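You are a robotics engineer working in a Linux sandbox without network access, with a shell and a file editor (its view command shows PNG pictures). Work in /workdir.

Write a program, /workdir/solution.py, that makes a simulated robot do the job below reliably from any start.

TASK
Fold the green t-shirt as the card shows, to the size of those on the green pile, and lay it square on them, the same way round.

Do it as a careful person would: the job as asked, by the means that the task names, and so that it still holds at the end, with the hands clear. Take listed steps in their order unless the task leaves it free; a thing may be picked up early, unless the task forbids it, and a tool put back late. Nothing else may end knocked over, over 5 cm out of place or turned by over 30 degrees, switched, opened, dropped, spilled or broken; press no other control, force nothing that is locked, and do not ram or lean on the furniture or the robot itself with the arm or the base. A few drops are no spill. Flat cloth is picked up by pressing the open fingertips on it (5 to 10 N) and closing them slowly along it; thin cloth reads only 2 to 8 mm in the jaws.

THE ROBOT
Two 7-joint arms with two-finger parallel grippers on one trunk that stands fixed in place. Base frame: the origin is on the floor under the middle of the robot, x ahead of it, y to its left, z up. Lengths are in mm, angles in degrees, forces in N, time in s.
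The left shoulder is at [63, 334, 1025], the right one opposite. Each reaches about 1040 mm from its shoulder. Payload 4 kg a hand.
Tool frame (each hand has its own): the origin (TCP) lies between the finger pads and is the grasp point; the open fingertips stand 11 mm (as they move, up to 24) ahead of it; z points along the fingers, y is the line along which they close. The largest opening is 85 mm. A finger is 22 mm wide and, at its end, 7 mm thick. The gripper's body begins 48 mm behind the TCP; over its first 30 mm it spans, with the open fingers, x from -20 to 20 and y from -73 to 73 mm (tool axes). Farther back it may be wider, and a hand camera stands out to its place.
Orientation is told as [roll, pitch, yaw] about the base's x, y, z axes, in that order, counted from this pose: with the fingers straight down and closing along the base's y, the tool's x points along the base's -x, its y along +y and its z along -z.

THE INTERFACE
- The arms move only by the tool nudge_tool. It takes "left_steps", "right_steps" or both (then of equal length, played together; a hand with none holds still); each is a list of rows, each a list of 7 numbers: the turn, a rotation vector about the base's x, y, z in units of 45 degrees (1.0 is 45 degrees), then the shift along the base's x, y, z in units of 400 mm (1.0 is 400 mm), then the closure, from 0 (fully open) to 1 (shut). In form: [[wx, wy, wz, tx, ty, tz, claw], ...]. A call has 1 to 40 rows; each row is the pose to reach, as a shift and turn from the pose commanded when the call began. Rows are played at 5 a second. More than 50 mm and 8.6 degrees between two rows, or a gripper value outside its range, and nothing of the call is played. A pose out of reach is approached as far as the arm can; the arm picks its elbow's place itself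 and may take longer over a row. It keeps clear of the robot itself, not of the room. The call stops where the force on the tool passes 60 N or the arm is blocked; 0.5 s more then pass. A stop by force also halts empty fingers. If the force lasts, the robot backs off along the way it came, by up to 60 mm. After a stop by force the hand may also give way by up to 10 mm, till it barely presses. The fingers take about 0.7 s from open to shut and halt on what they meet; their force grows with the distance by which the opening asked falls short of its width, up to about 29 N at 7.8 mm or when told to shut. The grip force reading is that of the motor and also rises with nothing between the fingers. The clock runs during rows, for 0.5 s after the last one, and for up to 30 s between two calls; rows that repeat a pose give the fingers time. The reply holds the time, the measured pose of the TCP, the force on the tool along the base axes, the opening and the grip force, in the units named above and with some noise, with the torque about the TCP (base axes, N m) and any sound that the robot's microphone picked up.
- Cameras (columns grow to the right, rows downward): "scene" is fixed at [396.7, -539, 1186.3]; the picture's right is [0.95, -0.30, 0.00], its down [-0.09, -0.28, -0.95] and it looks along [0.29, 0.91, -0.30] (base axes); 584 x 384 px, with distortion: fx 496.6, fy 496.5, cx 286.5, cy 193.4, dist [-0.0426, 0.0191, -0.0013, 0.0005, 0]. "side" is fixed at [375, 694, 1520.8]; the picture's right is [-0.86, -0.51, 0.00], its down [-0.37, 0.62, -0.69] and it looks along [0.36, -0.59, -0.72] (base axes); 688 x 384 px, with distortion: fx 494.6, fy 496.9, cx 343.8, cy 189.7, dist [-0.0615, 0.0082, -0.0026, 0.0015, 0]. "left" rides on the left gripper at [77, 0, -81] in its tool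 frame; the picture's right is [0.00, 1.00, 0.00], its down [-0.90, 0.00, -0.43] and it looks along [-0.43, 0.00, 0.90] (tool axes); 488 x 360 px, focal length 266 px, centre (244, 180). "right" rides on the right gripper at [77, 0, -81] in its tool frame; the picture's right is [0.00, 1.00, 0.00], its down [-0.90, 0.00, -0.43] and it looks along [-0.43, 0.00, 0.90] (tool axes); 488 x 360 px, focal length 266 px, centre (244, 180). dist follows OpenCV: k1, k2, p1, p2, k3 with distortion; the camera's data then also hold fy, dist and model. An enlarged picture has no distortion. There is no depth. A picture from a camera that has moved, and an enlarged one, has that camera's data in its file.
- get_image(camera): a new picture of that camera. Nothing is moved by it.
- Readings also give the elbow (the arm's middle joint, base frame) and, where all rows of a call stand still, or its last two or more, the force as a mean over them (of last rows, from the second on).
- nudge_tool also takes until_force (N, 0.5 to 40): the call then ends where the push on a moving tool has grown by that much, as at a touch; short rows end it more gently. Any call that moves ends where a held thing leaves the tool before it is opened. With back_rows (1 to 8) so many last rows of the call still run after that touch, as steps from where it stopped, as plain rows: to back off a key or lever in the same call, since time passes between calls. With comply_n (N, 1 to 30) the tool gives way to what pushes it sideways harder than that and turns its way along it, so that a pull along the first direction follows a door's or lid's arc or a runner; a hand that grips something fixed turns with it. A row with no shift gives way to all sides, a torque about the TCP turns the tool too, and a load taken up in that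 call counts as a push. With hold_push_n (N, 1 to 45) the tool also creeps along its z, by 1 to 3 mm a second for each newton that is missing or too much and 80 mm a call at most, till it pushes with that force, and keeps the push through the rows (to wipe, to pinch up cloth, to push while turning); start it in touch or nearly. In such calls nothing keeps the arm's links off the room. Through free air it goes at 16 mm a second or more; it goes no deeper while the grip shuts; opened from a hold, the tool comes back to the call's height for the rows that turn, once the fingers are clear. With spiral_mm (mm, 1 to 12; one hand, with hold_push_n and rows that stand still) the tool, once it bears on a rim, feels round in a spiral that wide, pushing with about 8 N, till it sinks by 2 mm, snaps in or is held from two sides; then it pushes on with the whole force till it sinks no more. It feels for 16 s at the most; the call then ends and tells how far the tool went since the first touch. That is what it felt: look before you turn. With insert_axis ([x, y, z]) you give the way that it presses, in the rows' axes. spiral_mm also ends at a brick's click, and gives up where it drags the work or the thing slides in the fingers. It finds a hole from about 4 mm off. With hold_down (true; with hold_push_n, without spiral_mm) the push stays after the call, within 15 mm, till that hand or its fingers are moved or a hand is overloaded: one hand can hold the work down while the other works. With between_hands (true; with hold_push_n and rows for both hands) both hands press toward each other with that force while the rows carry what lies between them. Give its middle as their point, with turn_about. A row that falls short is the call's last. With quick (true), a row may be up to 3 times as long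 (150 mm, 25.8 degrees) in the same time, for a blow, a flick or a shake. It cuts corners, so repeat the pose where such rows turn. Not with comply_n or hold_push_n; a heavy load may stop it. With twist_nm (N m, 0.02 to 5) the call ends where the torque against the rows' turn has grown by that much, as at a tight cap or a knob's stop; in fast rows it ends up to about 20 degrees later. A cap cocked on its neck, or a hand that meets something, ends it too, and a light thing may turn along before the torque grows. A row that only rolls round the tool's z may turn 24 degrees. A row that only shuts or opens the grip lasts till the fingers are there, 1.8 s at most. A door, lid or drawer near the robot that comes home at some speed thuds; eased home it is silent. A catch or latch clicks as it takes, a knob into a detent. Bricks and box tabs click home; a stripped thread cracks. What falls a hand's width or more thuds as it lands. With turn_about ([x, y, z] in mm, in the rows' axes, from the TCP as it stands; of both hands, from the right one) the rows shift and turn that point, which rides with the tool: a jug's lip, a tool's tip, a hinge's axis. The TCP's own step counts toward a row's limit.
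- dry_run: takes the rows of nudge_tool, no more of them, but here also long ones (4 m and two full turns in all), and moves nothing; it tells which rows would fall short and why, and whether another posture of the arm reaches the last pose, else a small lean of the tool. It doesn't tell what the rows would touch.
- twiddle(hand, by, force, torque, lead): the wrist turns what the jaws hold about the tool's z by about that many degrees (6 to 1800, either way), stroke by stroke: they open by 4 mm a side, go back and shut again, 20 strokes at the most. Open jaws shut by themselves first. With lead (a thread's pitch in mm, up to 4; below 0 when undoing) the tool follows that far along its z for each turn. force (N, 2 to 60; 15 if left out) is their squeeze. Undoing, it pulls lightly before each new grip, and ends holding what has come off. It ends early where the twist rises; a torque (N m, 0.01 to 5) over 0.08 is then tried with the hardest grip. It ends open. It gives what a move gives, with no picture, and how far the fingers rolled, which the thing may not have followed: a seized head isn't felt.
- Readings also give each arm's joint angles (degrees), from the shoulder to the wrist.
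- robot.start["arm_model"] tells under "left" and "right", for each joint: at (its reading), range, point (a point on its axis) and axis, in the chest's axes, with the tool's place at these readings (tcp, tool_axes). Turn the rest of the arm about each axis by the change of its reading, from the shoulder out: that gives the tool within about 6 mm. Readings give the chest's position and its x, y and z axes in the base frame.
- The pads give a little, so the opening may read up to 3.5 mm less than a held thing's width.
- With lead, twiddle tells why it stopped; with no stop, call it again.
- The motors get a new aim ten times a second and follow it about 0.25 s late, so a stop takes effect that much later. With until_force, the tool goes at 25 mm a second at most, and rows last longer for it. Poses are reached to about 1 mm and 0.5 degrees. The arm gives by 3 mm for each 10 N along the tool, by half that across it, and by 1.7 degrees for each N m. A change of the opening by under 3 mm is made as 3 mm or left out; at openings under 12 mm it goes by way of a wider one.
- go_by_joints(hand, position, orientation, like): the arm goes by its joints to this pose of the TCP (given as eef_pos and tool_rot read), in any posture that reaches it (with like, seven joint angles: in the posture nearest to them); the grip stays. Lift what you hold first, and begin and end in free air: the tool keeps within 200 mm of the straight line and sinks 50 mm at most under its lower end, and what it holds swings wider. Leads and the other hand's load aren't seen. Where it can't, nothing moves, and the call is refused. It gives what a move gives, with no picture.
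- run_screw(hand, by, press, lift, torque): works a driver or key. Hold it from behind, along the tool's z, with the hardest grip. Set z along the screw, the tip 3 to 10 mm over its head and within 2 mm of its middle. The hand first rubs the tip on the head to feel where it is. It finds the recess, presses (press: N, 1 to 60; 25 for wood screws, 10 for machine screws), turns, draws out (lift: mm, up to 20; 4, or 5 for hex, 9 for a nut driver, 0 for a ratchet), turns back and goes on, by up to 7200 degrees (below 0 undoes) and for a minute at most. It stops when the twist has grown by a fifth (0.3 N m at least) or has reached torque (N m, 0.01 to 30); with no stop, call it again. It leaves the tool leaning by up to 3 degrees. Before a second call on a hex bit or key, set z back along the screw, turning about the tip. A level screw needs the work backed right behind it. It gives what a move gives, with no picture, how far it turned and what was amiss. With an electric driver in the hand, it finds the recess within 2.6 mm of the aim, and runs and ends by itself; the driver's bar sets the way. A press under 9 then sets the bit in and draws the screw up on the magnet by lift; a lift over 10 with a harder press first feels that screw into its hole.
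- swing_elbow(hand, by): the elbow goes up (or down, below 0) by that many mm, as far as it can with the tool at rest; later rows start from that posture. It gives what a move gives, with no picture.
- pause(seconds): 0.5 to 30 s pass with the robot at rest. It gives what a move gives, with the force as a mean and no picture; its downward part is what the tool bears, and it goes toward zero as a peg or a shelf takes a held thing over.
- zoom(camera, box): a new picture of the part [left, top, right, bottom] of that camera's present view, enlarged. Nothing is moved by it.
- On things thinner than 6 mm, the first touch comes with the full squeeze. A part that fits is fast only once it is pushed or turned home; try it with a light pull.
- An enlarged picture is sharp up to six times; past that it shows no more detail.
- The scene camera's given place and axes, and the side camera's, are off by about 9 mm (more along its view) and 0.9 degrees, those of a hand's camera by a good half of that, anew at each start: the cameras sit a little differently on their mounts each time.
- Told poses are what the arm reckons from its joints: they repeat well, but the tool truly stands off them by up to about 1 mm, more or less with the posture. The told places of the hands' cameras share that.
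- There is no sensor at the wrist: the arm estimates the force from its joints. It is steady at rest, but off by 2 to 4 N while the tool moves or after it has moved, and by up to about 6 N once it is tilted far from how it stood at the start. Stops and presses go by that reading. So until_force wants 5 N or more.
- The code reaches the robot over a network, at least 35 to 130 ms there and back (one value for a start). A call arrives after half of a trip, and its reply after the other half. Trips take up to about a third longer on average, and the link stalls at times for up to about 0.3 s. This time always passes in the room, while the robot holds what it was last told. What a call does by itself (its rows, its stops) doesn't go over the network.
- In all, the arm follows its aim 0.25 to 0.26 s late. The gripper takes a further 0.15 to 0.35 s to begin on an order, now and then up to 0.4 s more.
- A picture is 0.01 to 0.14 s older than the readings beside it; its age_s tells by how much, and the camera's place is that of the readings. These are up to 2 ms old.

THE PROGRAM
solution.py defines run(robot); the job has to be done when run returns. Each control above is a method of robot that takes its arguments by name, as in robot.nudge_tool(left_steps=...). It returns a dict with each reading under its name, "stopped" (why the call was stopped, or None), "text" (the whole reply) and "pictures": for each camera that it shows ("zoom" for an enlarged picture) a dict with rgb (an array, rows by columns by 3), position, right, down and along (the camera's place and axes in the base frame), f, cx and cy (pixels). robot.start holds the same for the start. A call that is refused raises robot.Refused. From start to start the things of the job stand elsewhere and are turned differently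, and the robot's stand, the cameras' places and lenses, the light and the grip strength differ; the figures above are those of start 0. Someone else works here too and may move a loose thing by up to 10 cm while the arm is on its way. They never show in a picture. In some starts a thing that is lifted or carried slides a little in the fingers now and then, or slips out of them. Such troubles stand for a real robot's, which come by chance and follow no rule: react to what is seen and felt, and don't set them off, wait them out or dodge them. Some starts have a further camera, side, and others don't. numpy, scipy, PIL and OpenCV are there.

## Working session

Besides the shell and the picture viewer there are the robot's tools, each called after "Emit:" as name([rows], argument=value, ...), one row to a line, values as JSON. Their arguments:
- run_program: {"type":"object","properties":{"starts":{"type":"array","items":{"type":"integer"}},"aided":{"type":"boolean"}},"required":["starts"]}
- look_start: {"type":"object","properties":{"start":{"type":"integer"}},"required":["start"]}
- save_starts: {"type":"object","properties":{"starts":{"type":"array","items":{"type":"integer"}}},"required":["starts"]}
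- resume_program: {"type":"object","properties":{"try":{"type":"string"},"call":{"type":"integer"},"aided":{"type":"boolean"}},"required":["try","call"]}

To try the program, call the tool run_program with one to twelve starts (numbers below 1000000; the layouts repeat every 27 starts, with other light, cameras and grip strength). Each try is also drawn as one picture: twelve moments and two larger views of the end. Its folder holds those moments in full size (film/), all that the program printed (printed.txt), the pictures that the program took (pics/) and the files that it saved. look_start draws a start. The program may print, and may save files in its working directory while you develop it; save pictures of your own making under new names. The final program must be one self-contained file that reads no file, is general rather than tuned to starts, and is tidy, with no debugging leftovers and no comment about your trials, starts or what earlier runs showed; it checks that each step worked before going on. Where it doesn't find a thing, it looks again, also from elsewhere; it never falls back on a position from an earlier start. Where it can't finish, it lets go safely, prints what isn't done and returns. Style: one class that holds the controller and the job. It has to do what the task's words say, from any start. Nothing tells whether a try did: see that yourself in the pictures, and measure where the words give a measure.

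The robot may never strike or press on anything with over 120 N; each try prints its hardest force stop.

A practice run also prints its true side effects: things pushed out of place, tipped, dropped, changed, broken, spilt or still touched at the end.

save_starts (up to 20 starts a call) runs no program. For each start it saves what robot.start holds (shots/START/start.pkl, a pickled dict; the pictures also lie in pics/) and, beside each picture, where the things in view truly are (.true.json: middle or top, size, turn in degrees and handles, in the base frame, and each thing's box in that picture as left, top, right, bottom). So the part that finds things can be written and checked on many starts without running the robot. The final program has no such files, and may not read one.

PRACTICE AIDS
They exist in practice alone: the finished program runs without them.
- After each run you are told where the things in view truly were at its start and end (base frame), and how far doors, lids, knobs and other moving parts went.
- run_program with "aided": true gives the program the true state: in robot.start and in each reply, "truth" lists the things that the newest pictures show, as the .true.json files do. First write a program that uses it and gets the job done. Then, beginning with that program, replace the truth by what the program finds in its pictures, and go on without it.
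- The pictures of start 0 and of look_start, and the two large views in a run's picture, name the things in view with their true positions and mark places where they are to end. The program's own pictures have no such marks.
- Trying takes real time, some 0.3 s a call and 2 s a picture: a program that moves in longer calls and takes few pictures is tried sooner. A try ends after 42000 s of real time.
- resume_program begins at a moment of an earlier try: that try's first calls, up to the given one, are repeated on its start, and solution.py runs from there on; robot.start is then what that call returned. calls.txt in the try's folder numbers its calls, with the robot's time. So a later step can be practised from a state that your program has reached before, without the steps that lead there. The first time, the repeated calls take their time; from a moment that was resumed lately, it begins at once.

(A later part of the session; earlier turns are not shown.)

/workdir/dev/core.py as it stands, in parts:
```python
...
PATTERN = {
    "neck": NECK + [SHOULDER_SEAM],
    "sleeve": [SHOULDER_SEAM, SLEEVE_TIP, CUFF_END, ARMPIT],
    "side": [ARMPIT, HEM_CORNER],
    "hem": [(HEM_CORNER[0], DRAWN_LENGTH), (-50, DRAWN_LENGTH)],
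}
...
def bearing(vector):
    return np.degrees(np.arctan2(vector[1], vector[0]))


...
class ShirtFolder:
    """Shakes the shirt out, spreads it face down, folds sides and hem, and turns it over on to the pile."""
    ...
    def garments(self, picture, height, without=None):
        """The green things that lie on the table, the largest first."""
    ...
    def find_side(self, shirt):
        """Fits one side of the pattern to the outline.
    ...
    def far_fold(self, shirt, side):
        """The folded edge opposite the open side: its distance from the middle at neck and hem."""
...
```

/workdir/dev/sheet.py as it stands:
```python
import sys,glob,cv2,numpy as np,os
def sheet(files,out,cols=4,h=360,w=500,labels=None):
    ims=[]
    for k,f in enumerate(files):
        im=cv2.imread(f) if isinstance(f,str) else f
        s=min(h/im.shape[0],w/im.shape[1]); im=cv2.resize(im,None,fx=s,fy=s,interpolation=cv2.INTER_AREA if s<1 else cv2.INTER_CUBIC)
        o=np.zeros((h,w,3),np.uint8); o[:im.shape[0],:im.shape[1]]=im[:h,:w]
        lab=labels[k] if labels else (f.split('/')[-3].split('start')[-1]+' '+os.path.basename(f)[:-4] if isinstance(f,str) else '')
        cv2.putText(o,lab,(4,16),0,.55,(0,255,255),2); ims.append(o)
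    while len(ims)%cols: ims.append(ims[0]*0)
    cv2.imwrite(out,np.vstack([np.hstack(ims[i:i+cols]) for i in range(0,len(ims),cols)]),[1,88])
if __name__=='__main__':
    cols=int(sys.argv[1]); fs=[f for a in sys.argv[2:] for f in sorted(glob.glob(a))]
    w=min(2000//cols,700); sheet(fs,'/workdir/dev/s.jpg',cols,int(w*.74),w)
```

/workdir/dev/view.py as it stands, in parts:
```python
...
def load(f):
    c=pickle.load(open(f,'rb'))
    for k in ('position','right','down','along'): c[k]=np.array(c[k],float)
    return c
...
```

Emit:
run_program(starts=[51,52,53,54,55,56,57,58,59,60,61,62], aided=true)

```text
start 51: the program ran to its end; ended at 286 s after 132 calls; force stops 0; side effects: none; picture: runs/019_start51/film.png
truly, at the start (base frame, mm): green t-shirt middle [652.0, 174.0, 766.0], its own corners (two of the hem, then the upper outer ends) [[670.0, 167.0, 741.0], [636.0, 225.0, 741.0], [614.0, 261.0, 745.0], [719.0, 101.0, 741.0]], the middle of its top edge [652.0, 289.0, 741.0], 24% lying open; folded green t-shirt middle [718.0, -111.0, 771.0], turned -107.0 degrees; folded green t-shirt middle [728.0, -110.0, 750.0], turned -109.0 degrees
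truly, at the end (base frame, mm): green t-shirt middle [700.0, -102.0, 794.0], its own corners (two of the hem, then the upper outer ends) [[807.0, -94.0, 787.0], [798.0, -157.0, 789.0], [739.0, -67.0, 801.0], [719.0, -155.0, 798.0]], the middle of its top edge [806.0, -122.0, 791.0], 26% lying open; folded green t-shirt middle [718.0, -111.0, 771.0], turned -107.0 degrees; folded green t-shirt middle [728.0, -110.0, 750.0], turned -109.0 degrees
The shirt is now shaken
The shirt is now stretched
The shirt is now spread
The shirt is now spread
The shirt is now narrowed
The shirt is now folded
The shirt is now laid
The shirt is now done

start 52: the program ran to its end; ended at 369 s after 173 calls; force stops 0; side effects: club tee is still touched; picture: runs/019_start52/film.png
truly, at the start (base frame, mm): green t-shirt middle [652.0, 174.0, 766.0], its own corners (two of the hem, then the upper outer ends) [[670.0, 167.0, 741.0], [636.0, 225.0, 741.0], [614.0, 261.0, 745.0], [719.0, 101.0, 741.0]], the middle of its top edge [652.0, 289.0, 741.0], 24% lying open; folded green t-shirt middle [689.0, -114.0, 771.0], turned -98.0 degrees; folded green t-shirt middle [699.0, -118.0, 750.0], turned -101.0 degrees
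truly, at the end (base frame, mm): green t-shirt middle [838.0, -139.0, 922.0], its own corners (two of the hem, then the upper outer ends) [[836.0, -103.0, 809.0], [833.0, -174.0, 814.0], [849.0, -95.0, 887.0], [842.0, -180.0, 894.0]], the middle of its top edge [852.0, -135.0, 809.0], 8% lying open; folded green t-shirt middle [689.0, -114.0, 771.0], turned -98.0 degrees; folded green t-shirt middle [699.0, -118.0, 750.0], turned -101.0 degrees; folding card middle [1041.0, 100.0, 873.0], turned -88.0 degrees
The shirt is now shaken
The shirt is now stretched
The shirt is now shaken
The shirt is now shaken
The shirt is now stretched
The shirt is now shaken
The shirt is now stretched
The shirt is now spread
The shirt is now narrowed
The shirt is now folded

start 53: the program ran to its end; ended at 370 s after 174 calls; force stops 0; side effects: club tee is still touched; picture: runs/019_start53/film.png
truly, at the start (base frame, mm): green t-shirt middle [652.0, 174.0, 766.0], its own corners (two of the hem, then the upper outer ends) [[670.0, 167.0, 741.0], [636.0, 225.0, 741.0], [614.0, 261.0, 745.0], [719.0, 101.0, 741.0]], the middle of its top edge [651.0, 289.0, 741.0], 24% lying open; folded green t-shirt middle [707.0, -69.0, 771.0], turned -101.0 degrees; folded green t-shirt middle [717.0, -71.0, 750.0], turned -104.0 degrees
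truly, at the end (base frame, mm): green t-shirt middle [687.0, 263.0, 754.0], its own corners (two of the hem, then the upper outer ends) [[723.0, 353.0, 779.0], [669.0, 338.0, 779.0], [722.0, 274.0, 757.0], [635.0, 299.0, 751.0]], the middle of its top edge [708.0, 366.0, 742.0], 25% lying open; folding card middle [1008.0, 100.0, 873.0], turned -96.0 degrees; folded green t-shirt middle [717.0, -71.0, 750.0], turned -104.0 degrees; folded green t-shirt middle [707.0, -69.0, 771.0], turned -101.0 degrees
The shirt is now shaken
The shirt is now stretched
The shirt is now shaken
The shirt is now stretched
The shirt is now shaken
The shirt is now stretched
The shirt is now shaken
The shirt is now stretched
The shirt is now spread
The shirt is now narrowed

start 54: the program ran to its end; ended at 330 s after 160 calls; force stops 0; side effects: none; picture: runs/019_start54/film.png
truly, at the start (base frame, mm): green t-shirt middle [652.0, 174.0, 766.0], its own corners (two of the hem, then the upper outer ends) [[670.0, 167.0, 741.0], [636.0, 225.0, 741.0], [614.0, 261.0, 745.0], [719.0, 101.0, 741.0]], the middle of its top edge [652.0, 289.0, 741.0], 24% lying open; folded green t-shirt middle [664.0, -128.0, 771.0], turned -84.0 degrees; folded green t-shirt middle [676.0, -120.0, 750.0], turned -87.0 degrees
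truly, at the end (base frame, mm): green t-shirt middle [643.0, -126.0, 794.0], its own corners (two of the hem, then the upper outer ends) [[745.0, -82.0, 786.0], [772.0, -164.0, 793.0], [649.0, -94.0, 790.0], [681.0, -175.0, 795.0]], the middle of its top edge [747.0, -104.0, 788.0], 26% lying open; folded green t-shirt middle [664.0, -128.0, 771.0], turned -84.0 degrees; folded green t-shirt middle [676.0, -120.0, 750.0], turned -87.0 degrees
The shirt is now shaken
The shirt is now stretched
The shirt is now spread
The shirt is now spread
The shirt is now spread
The shirt is now spread
The shirt is now narrowed
The shirt is now folded
The shirt is now laid
The shirt is now done

start 55: the program ran to its end; ended at 263 s after 132 calls; force stops 0; side effects: none; picture: runs/019_start55/film.png
truly, at the start (base frame, mm): green t-shirt middle [652.0, 174.0, 766.0], its own corners (two of the hem, then the upper outer ends) [[670.0, 167.0, 741.0], [636.0, 225.0, 741.0], [614.0, 261.0, 745.0], [719.0, 101.0, 741.0]], the middle of its top edge [651.0, 289.0, 741.0], 24% lying open; folded green t-shirt middle [646.0, -72.0, 771.0], turned -84.0 degrees; folded green t-shirt middle [658.0, -63.0, 750.0], turned -86.0 degrees
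truly, at the end (base frame, mm): green t-shirt middle [630.0, -72.0, 794.0], its own corners (two of the hem, then the upper outer ends) [[727.0, -46.0, 796.0], [749.0, -98.0, 791.0], [643.0, -19.0, 791.0], [673.0, -116.0, 796.0]], the middle of its top edge [740.0, -63.0, 791.0], 25% lying open; folded green t-shirt middle [646.0, -72.0, 771.0], turned -84.0 degrees; folded green t-shirt middle [658.0, -63.0, 750.0], turned -86.0 degrees
The shirt is now shaken
The shirt is now stretched
The shirt is now spread
The shirt is now spread
The shirt is now narrowed
The shirt is now folded
The shirt is now laid
The shirt is now done

start 56: the program ran to its end; ended at 319 s after 160 calls; force stops 0; side effects: none; picture: runs/019_start56/film.png
truly, at the start (base frame, mm): green t-shirt middle [652.0, 174.0, 766.0], its own corners (two of the hem, then the upper outer ends) [[670.0, 167.0, 741.0], [636.0, 225.0, 741.0], [614.0, 261.0, 745.0], [719.0, 101.0, 741.0]], the middle of its top edge [651.0, 289.0, 741.0], 24% lying open; folded green t-shirt middle [689.0, -125.0, 771.0], turned -75.0 degrees; folded green t-shirt middle [698.0, -113.0, 750.0], turned -77.0 degrees
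truly, at the end (base frame, mm): green t-shirt middle [667.0, -130.0, 795.0], its own corners (two of the hem, then the upper outer ends) [[754.0, -95.0, 787.0], [779.0, -149.0, 788.0], [681.0, -78.0, 791.0], [715.0, -168.0, 800.0]], the middle of its top edge [771.0, -96.0, 786.0], 26% lying open; folded green t-shirt middle [689.0, -125.0, 771.0], turned -75.0 degrees; folded green t-shirt middle [698.0, -113.0, 750.0], turned -77.0 degrees
The shirt is now shaken
The shirt is now stretched
The shirt is now spread
The shirt is now spread
The shirt is now spread
The shirt is now spread
The shirt is now narrowed
The shirt is now folded
The shirt is now laid
The shirt is now done

start 57: the program ran to its end; ended at 419 s after 200 calls; force stops 0; side effects: club tee is still touched; picture: runs/019_start57/film.png
truly, at the start (base frame, mm): green t-shirt middle [652.0, 174.0, 766.0], its own corners (two of the hem, then the upper outer ends) [[670.0, 167.0, 741.0], [636.0, 225.0, 741.0], [614.0, 261.0, 745.0], [719.0, 101.0, 741.0]], the middle of its top edge [652.0, 289.0, 741.0], 24% lying open; folded green t-shirt middle [647.0, -111.0, 771.0], turned -96.0 degrees; folded green t-shirt middle [657.0, -114.0, 750.0], turned -99.0 degrees
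truly, at the end (base frame, mm): green t-shirt middle [691.0, 273.0, 753.0], its own corners (two of the hem, then the upper outer ends) [[745.0, 364.0, 754.0], [699.0, 374.0, 746.0], [745.0, 273.0, 757.0], [648.0, 316.0, 749.0]], the middle of its top edge [722.0, 371.0, 742.0], 22% lying open; folding card middle [973.0, 150.0, 873.0], turned -103.0 degrees; folded green t-shirt middle [657.0, -114.0, 750.0], turned -99.0 degrees; folded green t-shirt middle [647.0, -111.0, 771.0], turned -96.0 degrees
The shirt is now shaken
The shirt is now stretched
Looking again: a hand holds no cloth
The shirt is now spread
The shirt is now spread
The shirt is now spread
The shirt is now spread
Looking again: a hand fell short of its way
The shirt is now spread
The shirt is now spread
The shirt is now narrowed
The shirt is now folded

start 58: the program ran to its end; ended at 276 s after 132 calls; force stops 0; side effects: none; picture: runs/019_start58/film.png
truly, at the start (base frame, mm): green t-shirt middle [652.0, 174.0, 766.0], its own corners (two of the hem, then the upper outer ends) [[670.0, 167.0, 741.0], [636.0, 225.0, 741.0], [614.0, 261.0, 745.0], [719.0, 101.0, 741.0]], the middle of its top edge [652.0, 289.0, 741.0], 24% lying open; folded green t-shirt middle [658.0, -120.0, 771.0], turned -95.0 degrees; folded green t-shirt middle [668.0, -122.0, 750.0], turned -98.0 degrees
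truly, at the end (base frame, mm): green t-shirt middle [644.0, -114.0, 796.0], its own corners (two of the hem, then the upper outer ends) [[730.0, -109.0, 803.0], [754.0, -179.0, 788.0], [663.0, -75.0, 791.0], [686.0, -148.0, 796.0]], the middle of its top edge [751.0, -117.0, 788.0], 26% lying open; folded green t-shirt middle [658.0, -120.0, 771.0], turned -95.0 degrees; folded green t-shirt middle [668.0, -122.0, 750.0], turned -98.0 degrees
The shirt is now shaken
The shirt is now stretched
The shirt is now spread
The shirt is now spread
The shirt is now narrowed
The shirt is now folded
The shirt is now laid
The shirt is now done

start 59: the program ran to its end; ended at 275 s after 132 calls; force stops 0; side effects: none; picture: runs/019_start59/film.png
truly, at the start (base frame, mm): green t-shirt middle [652.0, 174.0, 766.0], its own corners (two of the hem, then the upper outer ends) [[670.0, 167.0, 741.0], [636.0, 225.0, 741.0], [614.0, 261.0, 745.0], [719.0, 101.0, 741.0]], the middle of its top edge [651.0, 289.0, 741.0], 24% lying open; folded green t-shirt middle [734.0, -87.0, 771.0], turned -77.0 degrees; folded green t-shirt middle [744.0, -75.0, 750.0], turned -79.0 degrees
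truly, at the end (base frame, mm): green t-shirt middle [724.0, -91.0, 795.0], its own corners (two of the hem, then the upper outer ends) [[806.0, -39.0, 784.0], [833.0, -120.0, 798.0], [761.0, -45.0, 791.0], [777.0, -137.0, 801.0]], the middle of its top edge [831.0, -62.0, 785.0], 27% lying open; folded green t-shirt middle [734.0, -88.0, 771.0], turned -77.0 degrees; folded green t-shirt middle [744.0, -75.0, 750.0], turned -79.0 degrees
The shirt is now shaken
The shirt is now stretched
The shirt is now spread
The shirt is now spread
The shirt is now narrowed
The shirt is now folded
The shirt is now laid
The shirt is now done

start 60: the program ran to its end; ended at 280 s after 132 calls; force stops 0; side effects: none; picture: runs/019_start60/film.png
truly, at the start (base frame, mm): green t-shirt middle [652.0, 174.0, 766.0], its own corners (two of the hem, then the upper outer ends) [[670.0, 167.0, 741.0], [636.0, 225.0, 741.0], [614.0, 261.0, 745.0], [719.0, 101.0, 741.0]], the middle of its top edge [652.0, 289.0, 741.0], 24% lying open; folded green t-shirt middle [688.0, -105.0, 771.0], turned -81.0 degrees; folded green t-shirt middle [699.0, -94.0, 750.0], turned -84.0 degrees
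truly, at the end (base frame, mm): green t-shirt middle [677.0, -109.0, 794.0], its own corners (two of the hem, then the upper outer ends) [[769.0, -56.0, 786.0], [787.0, -160.0, 793.0], [697.0, -74.0, 788.0], [718.0, -149.0, 807.0]], the middle of its top edge [789.0, -93.0, 784.0], 29% lying open; folded green t-shirt middle [688.0, -105.0, 771.0], turned -81.0 degrees; folded green t-shirt middle [699.0, -94.0, 750.0], turned -84.0 degrees
The shirt is now shaken
The shirt is now stretched
The shirt is now spread
The shirt is now spread
The shirt is now narrowed
The shirt is now folded
The shirt is now laid
The shirt is now done

start 61: the program ran to its end; ended at 434 s after 195 calls; force stops 0; side effects: club tee is still touched; picture: runs/019_start61/film.png
truly, at the start (base frame, mm): green t-shirt middle [652.0, 174.0, 766.0], its own corners (two of the hem, then the upper outer ends) [[670.0, 167.0, 741.0], [636.0, 225.0, 741.0], [614.0, 261.0, 745.0], [719.0, 101.0, 741.0]], the middle of its top edge [651.0, 289.0, 741.0], 24% lying open; folded green t-shirt middle [655.0, -141.0, 771.0], turned -85.0 degrees; folded green t-shirt middle [668.0, -134.0, 750.0], turned -88.0 degrees
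truly, at the end (base frame, mm): green t-shirt middle [719.0, 512.0, 748.0], its own corners (two of the hem, then the upper outer ends) [[711.0, 307.0, 757.0], [579.0, 317.0, 743.0], [537.0, 650.0, 749.0], [728.0, 633.0, 748.0]], the middle of its top edge [791.0, 686.0, 742.0], 69% lying open; folding card middle [1006.0, 211.0, 873.0], turned -84.0 degrees
The shirt is now shaken
The shirt is now stretched
The shirt is now spread
The shirt is now spread
The shirt is now spread
The shirt is now spread
The shirt is now spread
Looking again: a hand fell short of its way
The shirt is now spread
The shirt is now spread
The shirt is now spread
The shirt is now spread

start 62: the program ran to its end; ended at 412 s after 194 calls; force stops 0; side effects: none; picture: runs/019_start62/film.png
truly, at the start (base frame, mm): green t-shirt middle [652.0, 174.0, 766.0], its own corners (two of the hem, then the upper outer ends) [[670.0, 167.0, 741.0], [636.0, 225.0, 741.0], [614.0, 261.0, 745.0], [719.0, 101.0, 741.0]], the middle of its top edge [651.0, 289.0, 741.0], 24% lying open; folded green t-shirt middle [708.0, -83.0, 771.0], turned -68.0 degrees; folded green t-shirt middle [716.0, -75.0, 750.0], turned -71.0 degrees
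truly, at the end (base frame, mm): green t-shirt middle [712.0, 506.0, 746.0], its own corners (two of the hem, then the upper outer ends) [[715.0, 299.0, 747.0], [590.0, 294.0, 742.0], [512.0, 638.0, 743.0], [717.0, 631.0, 752.0]], the middle of its top edge [767.0, 691.0, 742.0], 73% lying open; folded green t-shirt middle [716.0, -75.0, 750.0], turned -71.0 degrees; folded green t-shirt middle [708.0, -83.0, 771.0], turned -68.0 degrees; folding card middle [1023.0, 333.0, 873.0], turned -74.0 degrees
The shirt is now shaken
The shirt is now stretched
The shirt is now spread
The shirt is now spread
The shirt is now spread
The shirt is now spread
The shirt is now spread
The shirt is now spread
The shirt is now spread
The shirt is now spread
The shirt is now spread
The shirt is now spread
```

```bash
cd /workdir; cp dev/core_018.py solution.py; cd dev; cat > rs.py <<'EOF'
import sys,glob,re; sys.path.insert(0,'/workdir/dev')
from view import load
from core import *
class R: start={}
for d in sorted(glob.glob(f'/workdir/runs/{sys.argv[1]}_start*'),key=lambda d:int(d.split('start')[-1])):
    print(d[-2:],*[l.strip() for l in open(d+'/log.txt') if l.startswith(('VARIANT','TROUBLE'))])
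    for f in sorted(glob.glob(d+'/my/*spread_all*')):
        p=load(f); s=ShirtFolder(R()); s.mount=p['mount']; s.table=p['table']; g=s.garments(p,4)[0]; sd=s.find_side(g); ff=s.far_fold(g,sd)
        print('   ',f.split('/')[-1][:3],'face' if len(g['print'])>40 else 'back',round(g['area']/1000),[round(float(sd[k]),2) for k in PATTERN],sd['origin'].round(),round(bearing(sd['axes'][:,1]),1),ff and (ff[0].round().tolist(),round(ff[1])))
EOF
python3 rs.py 019; python3 fin.py 019; grep -h -B3 TROUBLE ../runs/019_start*/log.txt | cut -c1-600
```

```text
51 VARIANT (3, -12) 25
    024 face 112 [0.94, 0.88, 0.95, 0.95] [781. 717.] -103.3 ([102.0, 90.0], 7)
    030 back 113 [0.93, 0.89, 0.96, 0.81] [793. 715.] -104.0 ([96.0, 92.0], 6)
52 VARIANT (2, -8) 32
    048 back 108 [0.96, 0.94, 0.94, 0.93] [784. 720.] -102.1 ([91.0, 85.0], 6)
53 VARIANT (3, -12) 32
    054 back 108 [0.95, 0.94, 0.93, 0.88] [795. 716.] -102.9 ([91.0, 79.0], 4)
54 VARIANT (2, -8) 25
    024 face 109 [0.95, 0.9, 0.96, 0.97] [778. 714.] -102.4 ([102.0, 78.0], 8)
    030 back 112 [0.94, 0.89, 0.97, 0.9] [774. 705.] -98.5 ([106.0, 80.0], 8)
    036 face 111 [0.95, 0.9, 0.97, 0.91] [783. 705.] -100.2 ([99.0, 80.0], 7)
    042 back 110 [0.95, 0.88, 0.97, 0.91] [790. 710.] -101.5 ([98.0, 77.0], 10)
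55 VARIANT (3, -12) 25
    024 face 108 [0.95, 0.91, 0.93, 0.94] [773. 712.] -101.0 ([106.0, 67.0], 5)
    030 back 109 [0.94, 0.89, 0.97, 0.89] [790. 703.] -102.2 ([92.0, 79.0], 9)
56 VARIANT (2, -8) 32
    024 face 107 [0.94, 0.88, 0.96, 0.95] [774. 707.] -96.5 ([103.0, 66.0], 11)
    030 back 112 [0.95, 0.88, 0.95, 0.97] [781. 716.] -102.0 ([101.0, 91.0], 13)
    036 face 107 [0.96, 0.91, 0.98, 0.97] [788. 705.] -100.8 ([91.0, 78.0], 8)
    042 back 111 [0.95, 0.86, 0.97, 0.92] [782. 709.] -101.1 ([97.0, 85.0], 6)
57 VARIANT (3, -12) 32 TROUBLE a hand holds no cloth TROUBLE a hand fell short of its way
    024 back 90 [0.61, 0.75, 0.76, 0.09] [612. 532.] -40.0 None
    030 face 104 [0.91, 0.88, 0.75, 0.32] [784. 709.] -103.0 ([104.0, 70.0], 4)
    036 back 103 [0.88, 0.87, 0.79, 0.69] [782. 708.] -99.4 ([100.0, 62.0], 4)
    042 face 106 [0.96, 0.87, 0.94, 0.96] [791. 703.] -100.8 ([92.0, 69.0], 9)
    048 back 104 [0.96, 0.87, 0.95, 0.92] [793. 706.] -99.6 ([93.0, 61.0], 10)
    052 back 105 [0.96, 0.87, 0.94, 0.93] [793. 706.] -99.6 ([94.0, 61.0], 10)
    058 face 105 [0.96, 0.88, 0.97, 0.97] [797. 702.] -102.1 ([90.0, 66.0], 8)
    064 back 105 [0.92, 0.88, 0.93, 0.89] [799. 712.] -103.1 ([93.0, 70.0], 7)
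58 VARIANT (2, -8) 25
    024 face 108 [0.87, 0.89, 0.85, 0.88] [770. 719.] -100.2 ([105.0, 76.0], 5)
    030 back 107 [0.95, 0.89, 0.97, 0.88] [776. 695.] -97.9 ([92.0, 69.0], 9)
59 VARIANT (3, -12) 25
    024 face 108 [0.9, 0.9, 0.94, 0.91] [774. 721.] -100.7 ([101.0, 77.0], 6)
    030 back 106 [0.96, 0.9, 0.97, 0.94] [798. 706.] -103.6 ([87.0, 74.0], 6)
60 VARIANT (2, -8) 32
    024 face 111 [0.92, 0.9, 0.91, 0.96] [762. 718.] -99.9 ([108.0, 85.0], 12)
    030 back 112 [0.93, 0.87, 0.96, 0.79] [781. 709.] -100.5 ([100.0, 83.0], 7)
61 VARIANT (3, -12) 32 TROUBLE a hand fell short of its way
    024 face 112 [0.92, 0.9, 0.96, 0.97] [785. 719.] -104.2 ([101.0, 92.0], 8)
    030 back 115 [0.95, 0.9, 0.97, 0.89] [761. 705.] -99.0 ([120.0, 81.0], 8)
    036 face 106 [0.54, 0.94, 0.95, 0.89] [769. 705.] -99.4 ([103.0, 77.0], 10)
    042 back 104 [0.94, 0.89, 0.97, 0.86] [808. 701.] -102.3 ([91.0, 62.0], 5)
    048 face 102 [0.24, 0.91, 0.97, 0.95] [777. 702.] -98.6 ([100.0, 71.0], 11)
    052 face 102 [0.23, 0.91, 0.97, 0.95] [777. 702.] -98.6 ([101.0, 70.0], 11)
    058 back 102 [0.81, 0.9, 0.93, 0.83] [783. 707.] -97.8 ([100.0, 54.0], 12)
    064 face 104 [0.69, 0.92, 0.95, 0.91] [773. 692.] -97.2 ([103.0, 63.0], 10)
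    070 back 100 [0.75, 0.89, 0.96, 0.87] [794. 701.] -99.2 ([93.0, 54.0], 12)
    076 face 107 [0.9, 0.92, 0.94, 0.97] [779. 698.] -99.2 ([102.0, 71.0], 8)
62 VARIANT (2, -8) 25
    024 face 111 [0.95, 0.9, 0.89, 0.87] [763. 711.] -99.6 ([110.0, 80.0], 9)
    030 back 110 [0.95, 0.91, 0.95, 0.98] [778. 713.] -100.6 ([106.0, 77.0], 5)
    036 face 110 [0.52, 0.91, 0.94, 0.92] [750. 714.] -98.0 ([111.0, 91.0], 12)
    042 back 109 [0.95, 0.9, 0.93, 0.9] [772. 705.] -98.8 ([106.0, 73.0], 8)
    048 face 108 [0.8, 0.9, 0.93, 0.95] [786. 706.] -102.3 ([95.0, 86.0], 9)
    054 back 107 [0.95, 0.88, 0.91, 0.67] [775. 708.] -98.0 ([107.0, 60.0], 17)
    060 face 113 [0.98, 0.89, 0.96, 0.96] [777. 709.] -102.2 ([102.0, 92.0], 8)
    066 back 108 [0.94, 0.89, 0.93, 0.7] [778. 707.] -99.3 ([107.0, 64.0], 13)
    072 face 111 [0.96, 0.88, 0.94, 0.93] [769. 707.] -98.5 ([108.0, 77.0], 9)
    078 back 107 [0.93, 0.88, 0.87, 0.79] [765. 706.] -96.1 ([113.0, 58.0], 11)
51 far [96. 92.] strip(near,far) top[90, -90] mid[83, -93] hem[78, -87] | gap 15,101 z37 -> 64,90 z36 top[97, -85] foot[87, -86] ends 104,-117 neck[87. 13.]
52 far [91. 85.] strip(near,far) top[90, -87] mid[87, -87] hem[82, -78] | gap 42,98 z43
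53 far [91. 79.] strip(near,far) top[90, -87] mid[86, -83] hem[84, -80]
54 far [98. 77.] strip(near,far) top[90, -90] mid[89, -87] hem[85, -73] | gap 32,92 z50 -> 87,87 z35 top[101, -83] foot[87, -85] ends 103,-116 neck[83. 13.]
55 far [92. 79.] strip(near,far) top[89, -84] mid[83, -85] hem[77, -72] | gap 18,101 z37 -> 57,102 z36 top[87, -90] foot[84, -81] ends 107,-111 neck[93. -2.]
56 far [97. 85.] strip(near,far) top[88, -92] mid[86, -89] hem[81, -81] | gap 30,95 z39 -> 60,97 z37 top[92, -90] foot[88, -83] ends 101,-120 neck[85.  4.]
57 far [93. 70.] strip(near,far) top[90, -86] mid[85, -81] hem[83, -69] | gap 47,107 z50
58 far [92. 69.] strip(near,far) top[88, -89] mid[88, -81] hem[86, -66] | gap 37,80 z40 -> 76,77 z40 top[104, -86] foot[85, -84] ends 108,-111 neck[94.  9.]
59 far [87. 74.] strip(near,far) top[96, -82] mid[90, -80] hem[86, -72] | gap 21,99 z41 -> 87,94 z37 top[94, -97] foot[84, -86] ends 113,-112 neck[102.   2.]
60 far [100.  83.] strip(near,far) top[96, -92] mid[93, -89] hem[97, -79] | gap 51,90 z39 -> 106,80 z36 top[97, -102] foot[86, -96] ends 115,-112 neck[102.  -3.]
  #52 t=124.0 real=2546 l:[538.1, 282.5, 26.6, -40.2, 0.1, 0.2] F[-0.2, -1.3, 0.8] o26.0 j7=38.2 r:[831.5, 152.5, 30.1, 7.7, 45.7, 6.4] F[-4.8, -1.5, 1.3] o26.4 j7=-45.0 
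  #53 t=125.1 real=2599 l:[537.3, 283.4, 2.1, -40.1, 0.1, 0.1] F[-0.9, 0.7, 1.4] o26.0 j7=38.6 r:[830.7, 151.8, 3.9, 8.2, 45.6, 6.7] F[-3.7, -4.2, 6.6] o26.4 j7=-45.8 
  #54 t=128.5 real=2772 l:[546.5, 292.5, 1.7, -40.3, 0.4, -0.0] F[-1.5, -1.6, 5.7] o2.4 j7=39.8 r:[829.5, 159.6, 3.5, 8.5, 45.6, 6.7] F[-3.0, -3.0, 5.7] o0.0 j7=-46.0 
TROUBLE a hand holds no cloth
--
== spread
  pinch {'left': ([542.3, 637.5], -100), 'right': ([585.2, 321.3], -100)} (26, 2) {}
  #124 t=270.1 real=5951 l:[561.9, 576.0, 216.5, 56.5, 4.7, 0.2] F[-0.3, 0.6, 0.9] o43.2 j7=-24.6 r:[529.9, 67.8, 179.9, 53.4, 8.6, 20.1] F[-1.6, -1.0, 0.8] o43.2 j7=-26.5 a hand fell short of its way right hand out of reach, approached as far as the arm can: row 12 (row 12: joint 1 at its end (1 is at the shoulder); short by 32.0 mm and 3.0 degrees)
TROUBLE a hand fell short of its way
--
== spread
  pinch {'left': ([526.9, 627.3], -99), 'right': ([574.4, 318.2], -99)} (26, 2) {}
  #123 t=277.0 real=5959 l:[551.5, 568.6, 216.4, 57.1, 4.6, 0.1] F[-1.1, -0.9, 0.8] o43.7 j7=-20.8 r:[521.7, 62.4, 180.5, 53.6, 8.2, 19.2] F[0.3, 1.6, 1.8] o44.1 j7=-27.1 a hand fell short of its way right hand out of reach, approached as far as the arm can: row 12 (row 12: joint 1 at its end (1 is at the shoulder); short by 36.0 mm and 4.0 degrees)
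TROUBLE a hand fell short of its way
```

```bash
cd /workdir/dev; python3 st.py 019 turn_zoom 0 4 pile; grep -h MISFIT ../runs/019_start*/log.txt | cut -c1-12; python3 - <<'EOF'
import pickle
s=pickle.load(open('/workdir/shots/0/start.pkl','rb'))
for h in('left','right'):
    m=s['arm_model'][h]; print(h,[(j['at'],j['range']) for j in (m['joints'] if isinstance(m,dict) and 'joints' in m else m)])
EOF
for k in 57 61 62 55; do grep -o "r:\[4[12].\.., -4[23].\..*" ../runs/019_start$k/log.txt | grep -o "j7=[-0-9.]*" | tr '\n' ' '; echo; done
```

```text
MISFIT 11.8 
MISFIT 18.1 
MISFIT 5.8 {
MISFIT 12.3 
MISFIT 15.7 
MISFIT 17.6 
MISFIT 20.5 
j7=21.6 j7=21.3 j7=22.4 j7=21.6 j7=22.1 j7=21.1 j7=21.8 j7=21.8 j7=21.8 j7=22.5 j7=22.3 j7=21.3 j7=20.1 j7=16.1 j7=4.0 j7=21.4 j7=21.4 j7=20.4 j7=20.9 j7=19.9 j7=21.8 j7=20.5 
j7=21.5 j7=22.0 j7=21.3 j7=22.6 j7=22.0 j7=21.3 j7=21.2 j7=21.3 j7=22.2 j7=21.8 j7=22.1 j7=21.0 j7=20.4 j7=16.2 j7=7.2 j7=22.1 j7=20.7 j7=20.1 j7=12.7 j7=34.9 
j7=22.0 j7=21.8 j7=21.8 j7=21.8 j7=21.7 j7=22.0 j7=21.7 j7=21.7 j7=21.8 j7=21.5 j7=21.8 j7=20.5 j7=21.0 j7=16.9 j7=9.9 j7=34.7 j7=37.1 j7=38.2 j7=38.4 j7=39.8 
j7=22.1 j7=21.7 j7=21.8 j7=21.7 j7=21.3 j7=21.8 j7=21.8 j7=21.8 j7=21.8 j7=21.9 j7=21.9 j7=21.0 j7=21.2 j7=20.7 j7=21.6 j7=22.1 j7=22.1 j7=22.0 Traceback (most recent call last):
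  File "<stdin>", line 4, in <module>
TypeError: string indices must be integers, not 'str'
```

View /workdir/dev/s.jpg

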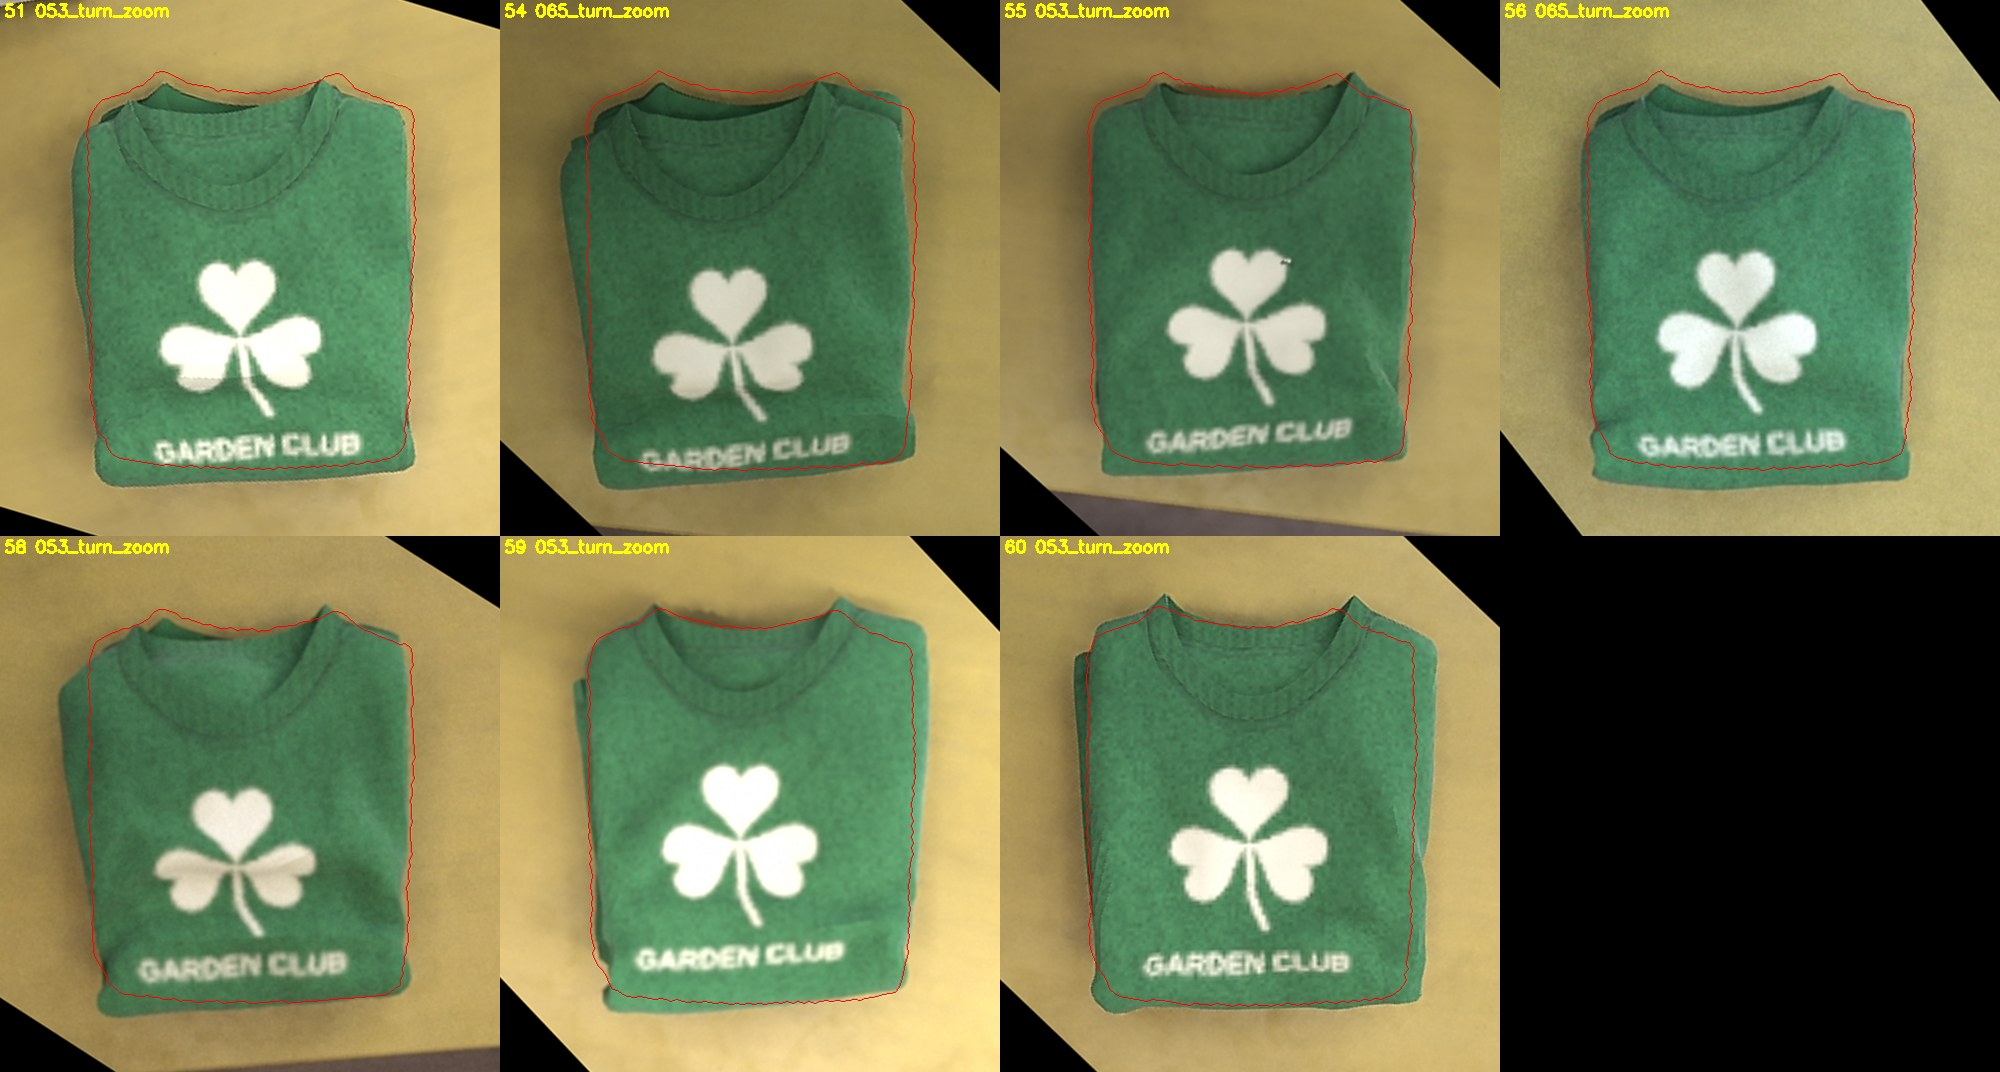

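```bash
cd /workdir; ls; ls dev | head -80; wc -l dev/core.py solution.py
```

```text
dev
pics
runs
shots
solution.py
start0
__pycache__
a.jpg
b.jpg
brief.py
c.jpg
cal.py
core.py
core_012.py
core_014.py
core_015.py
core_017.py
core_018.py
core_019.py
endv.py
exp3.py
fake.py
far.py
fin.py
hemcal.py
kin.py
lib.py
lib2.py
m0.jpg
m12.jpg
m16.jpg
m20.jpg
m24.jpg
m4.jpg
m8.jpg
mont.py
o.jpg
offline.py
ortho.py
par.txt
rs.py
s.jpg
s1.jpg
s2.jpg
seq.py
sheet.py
skew.py
st.py
t1.py
t2.py
tops.py
un.py
upack.py
uscale.py
useq.py
uskew.py
view.py
vtest.py
wrap.py
z.jpg
   960 dev/core.py
   941 solution.py
  1901 total
```

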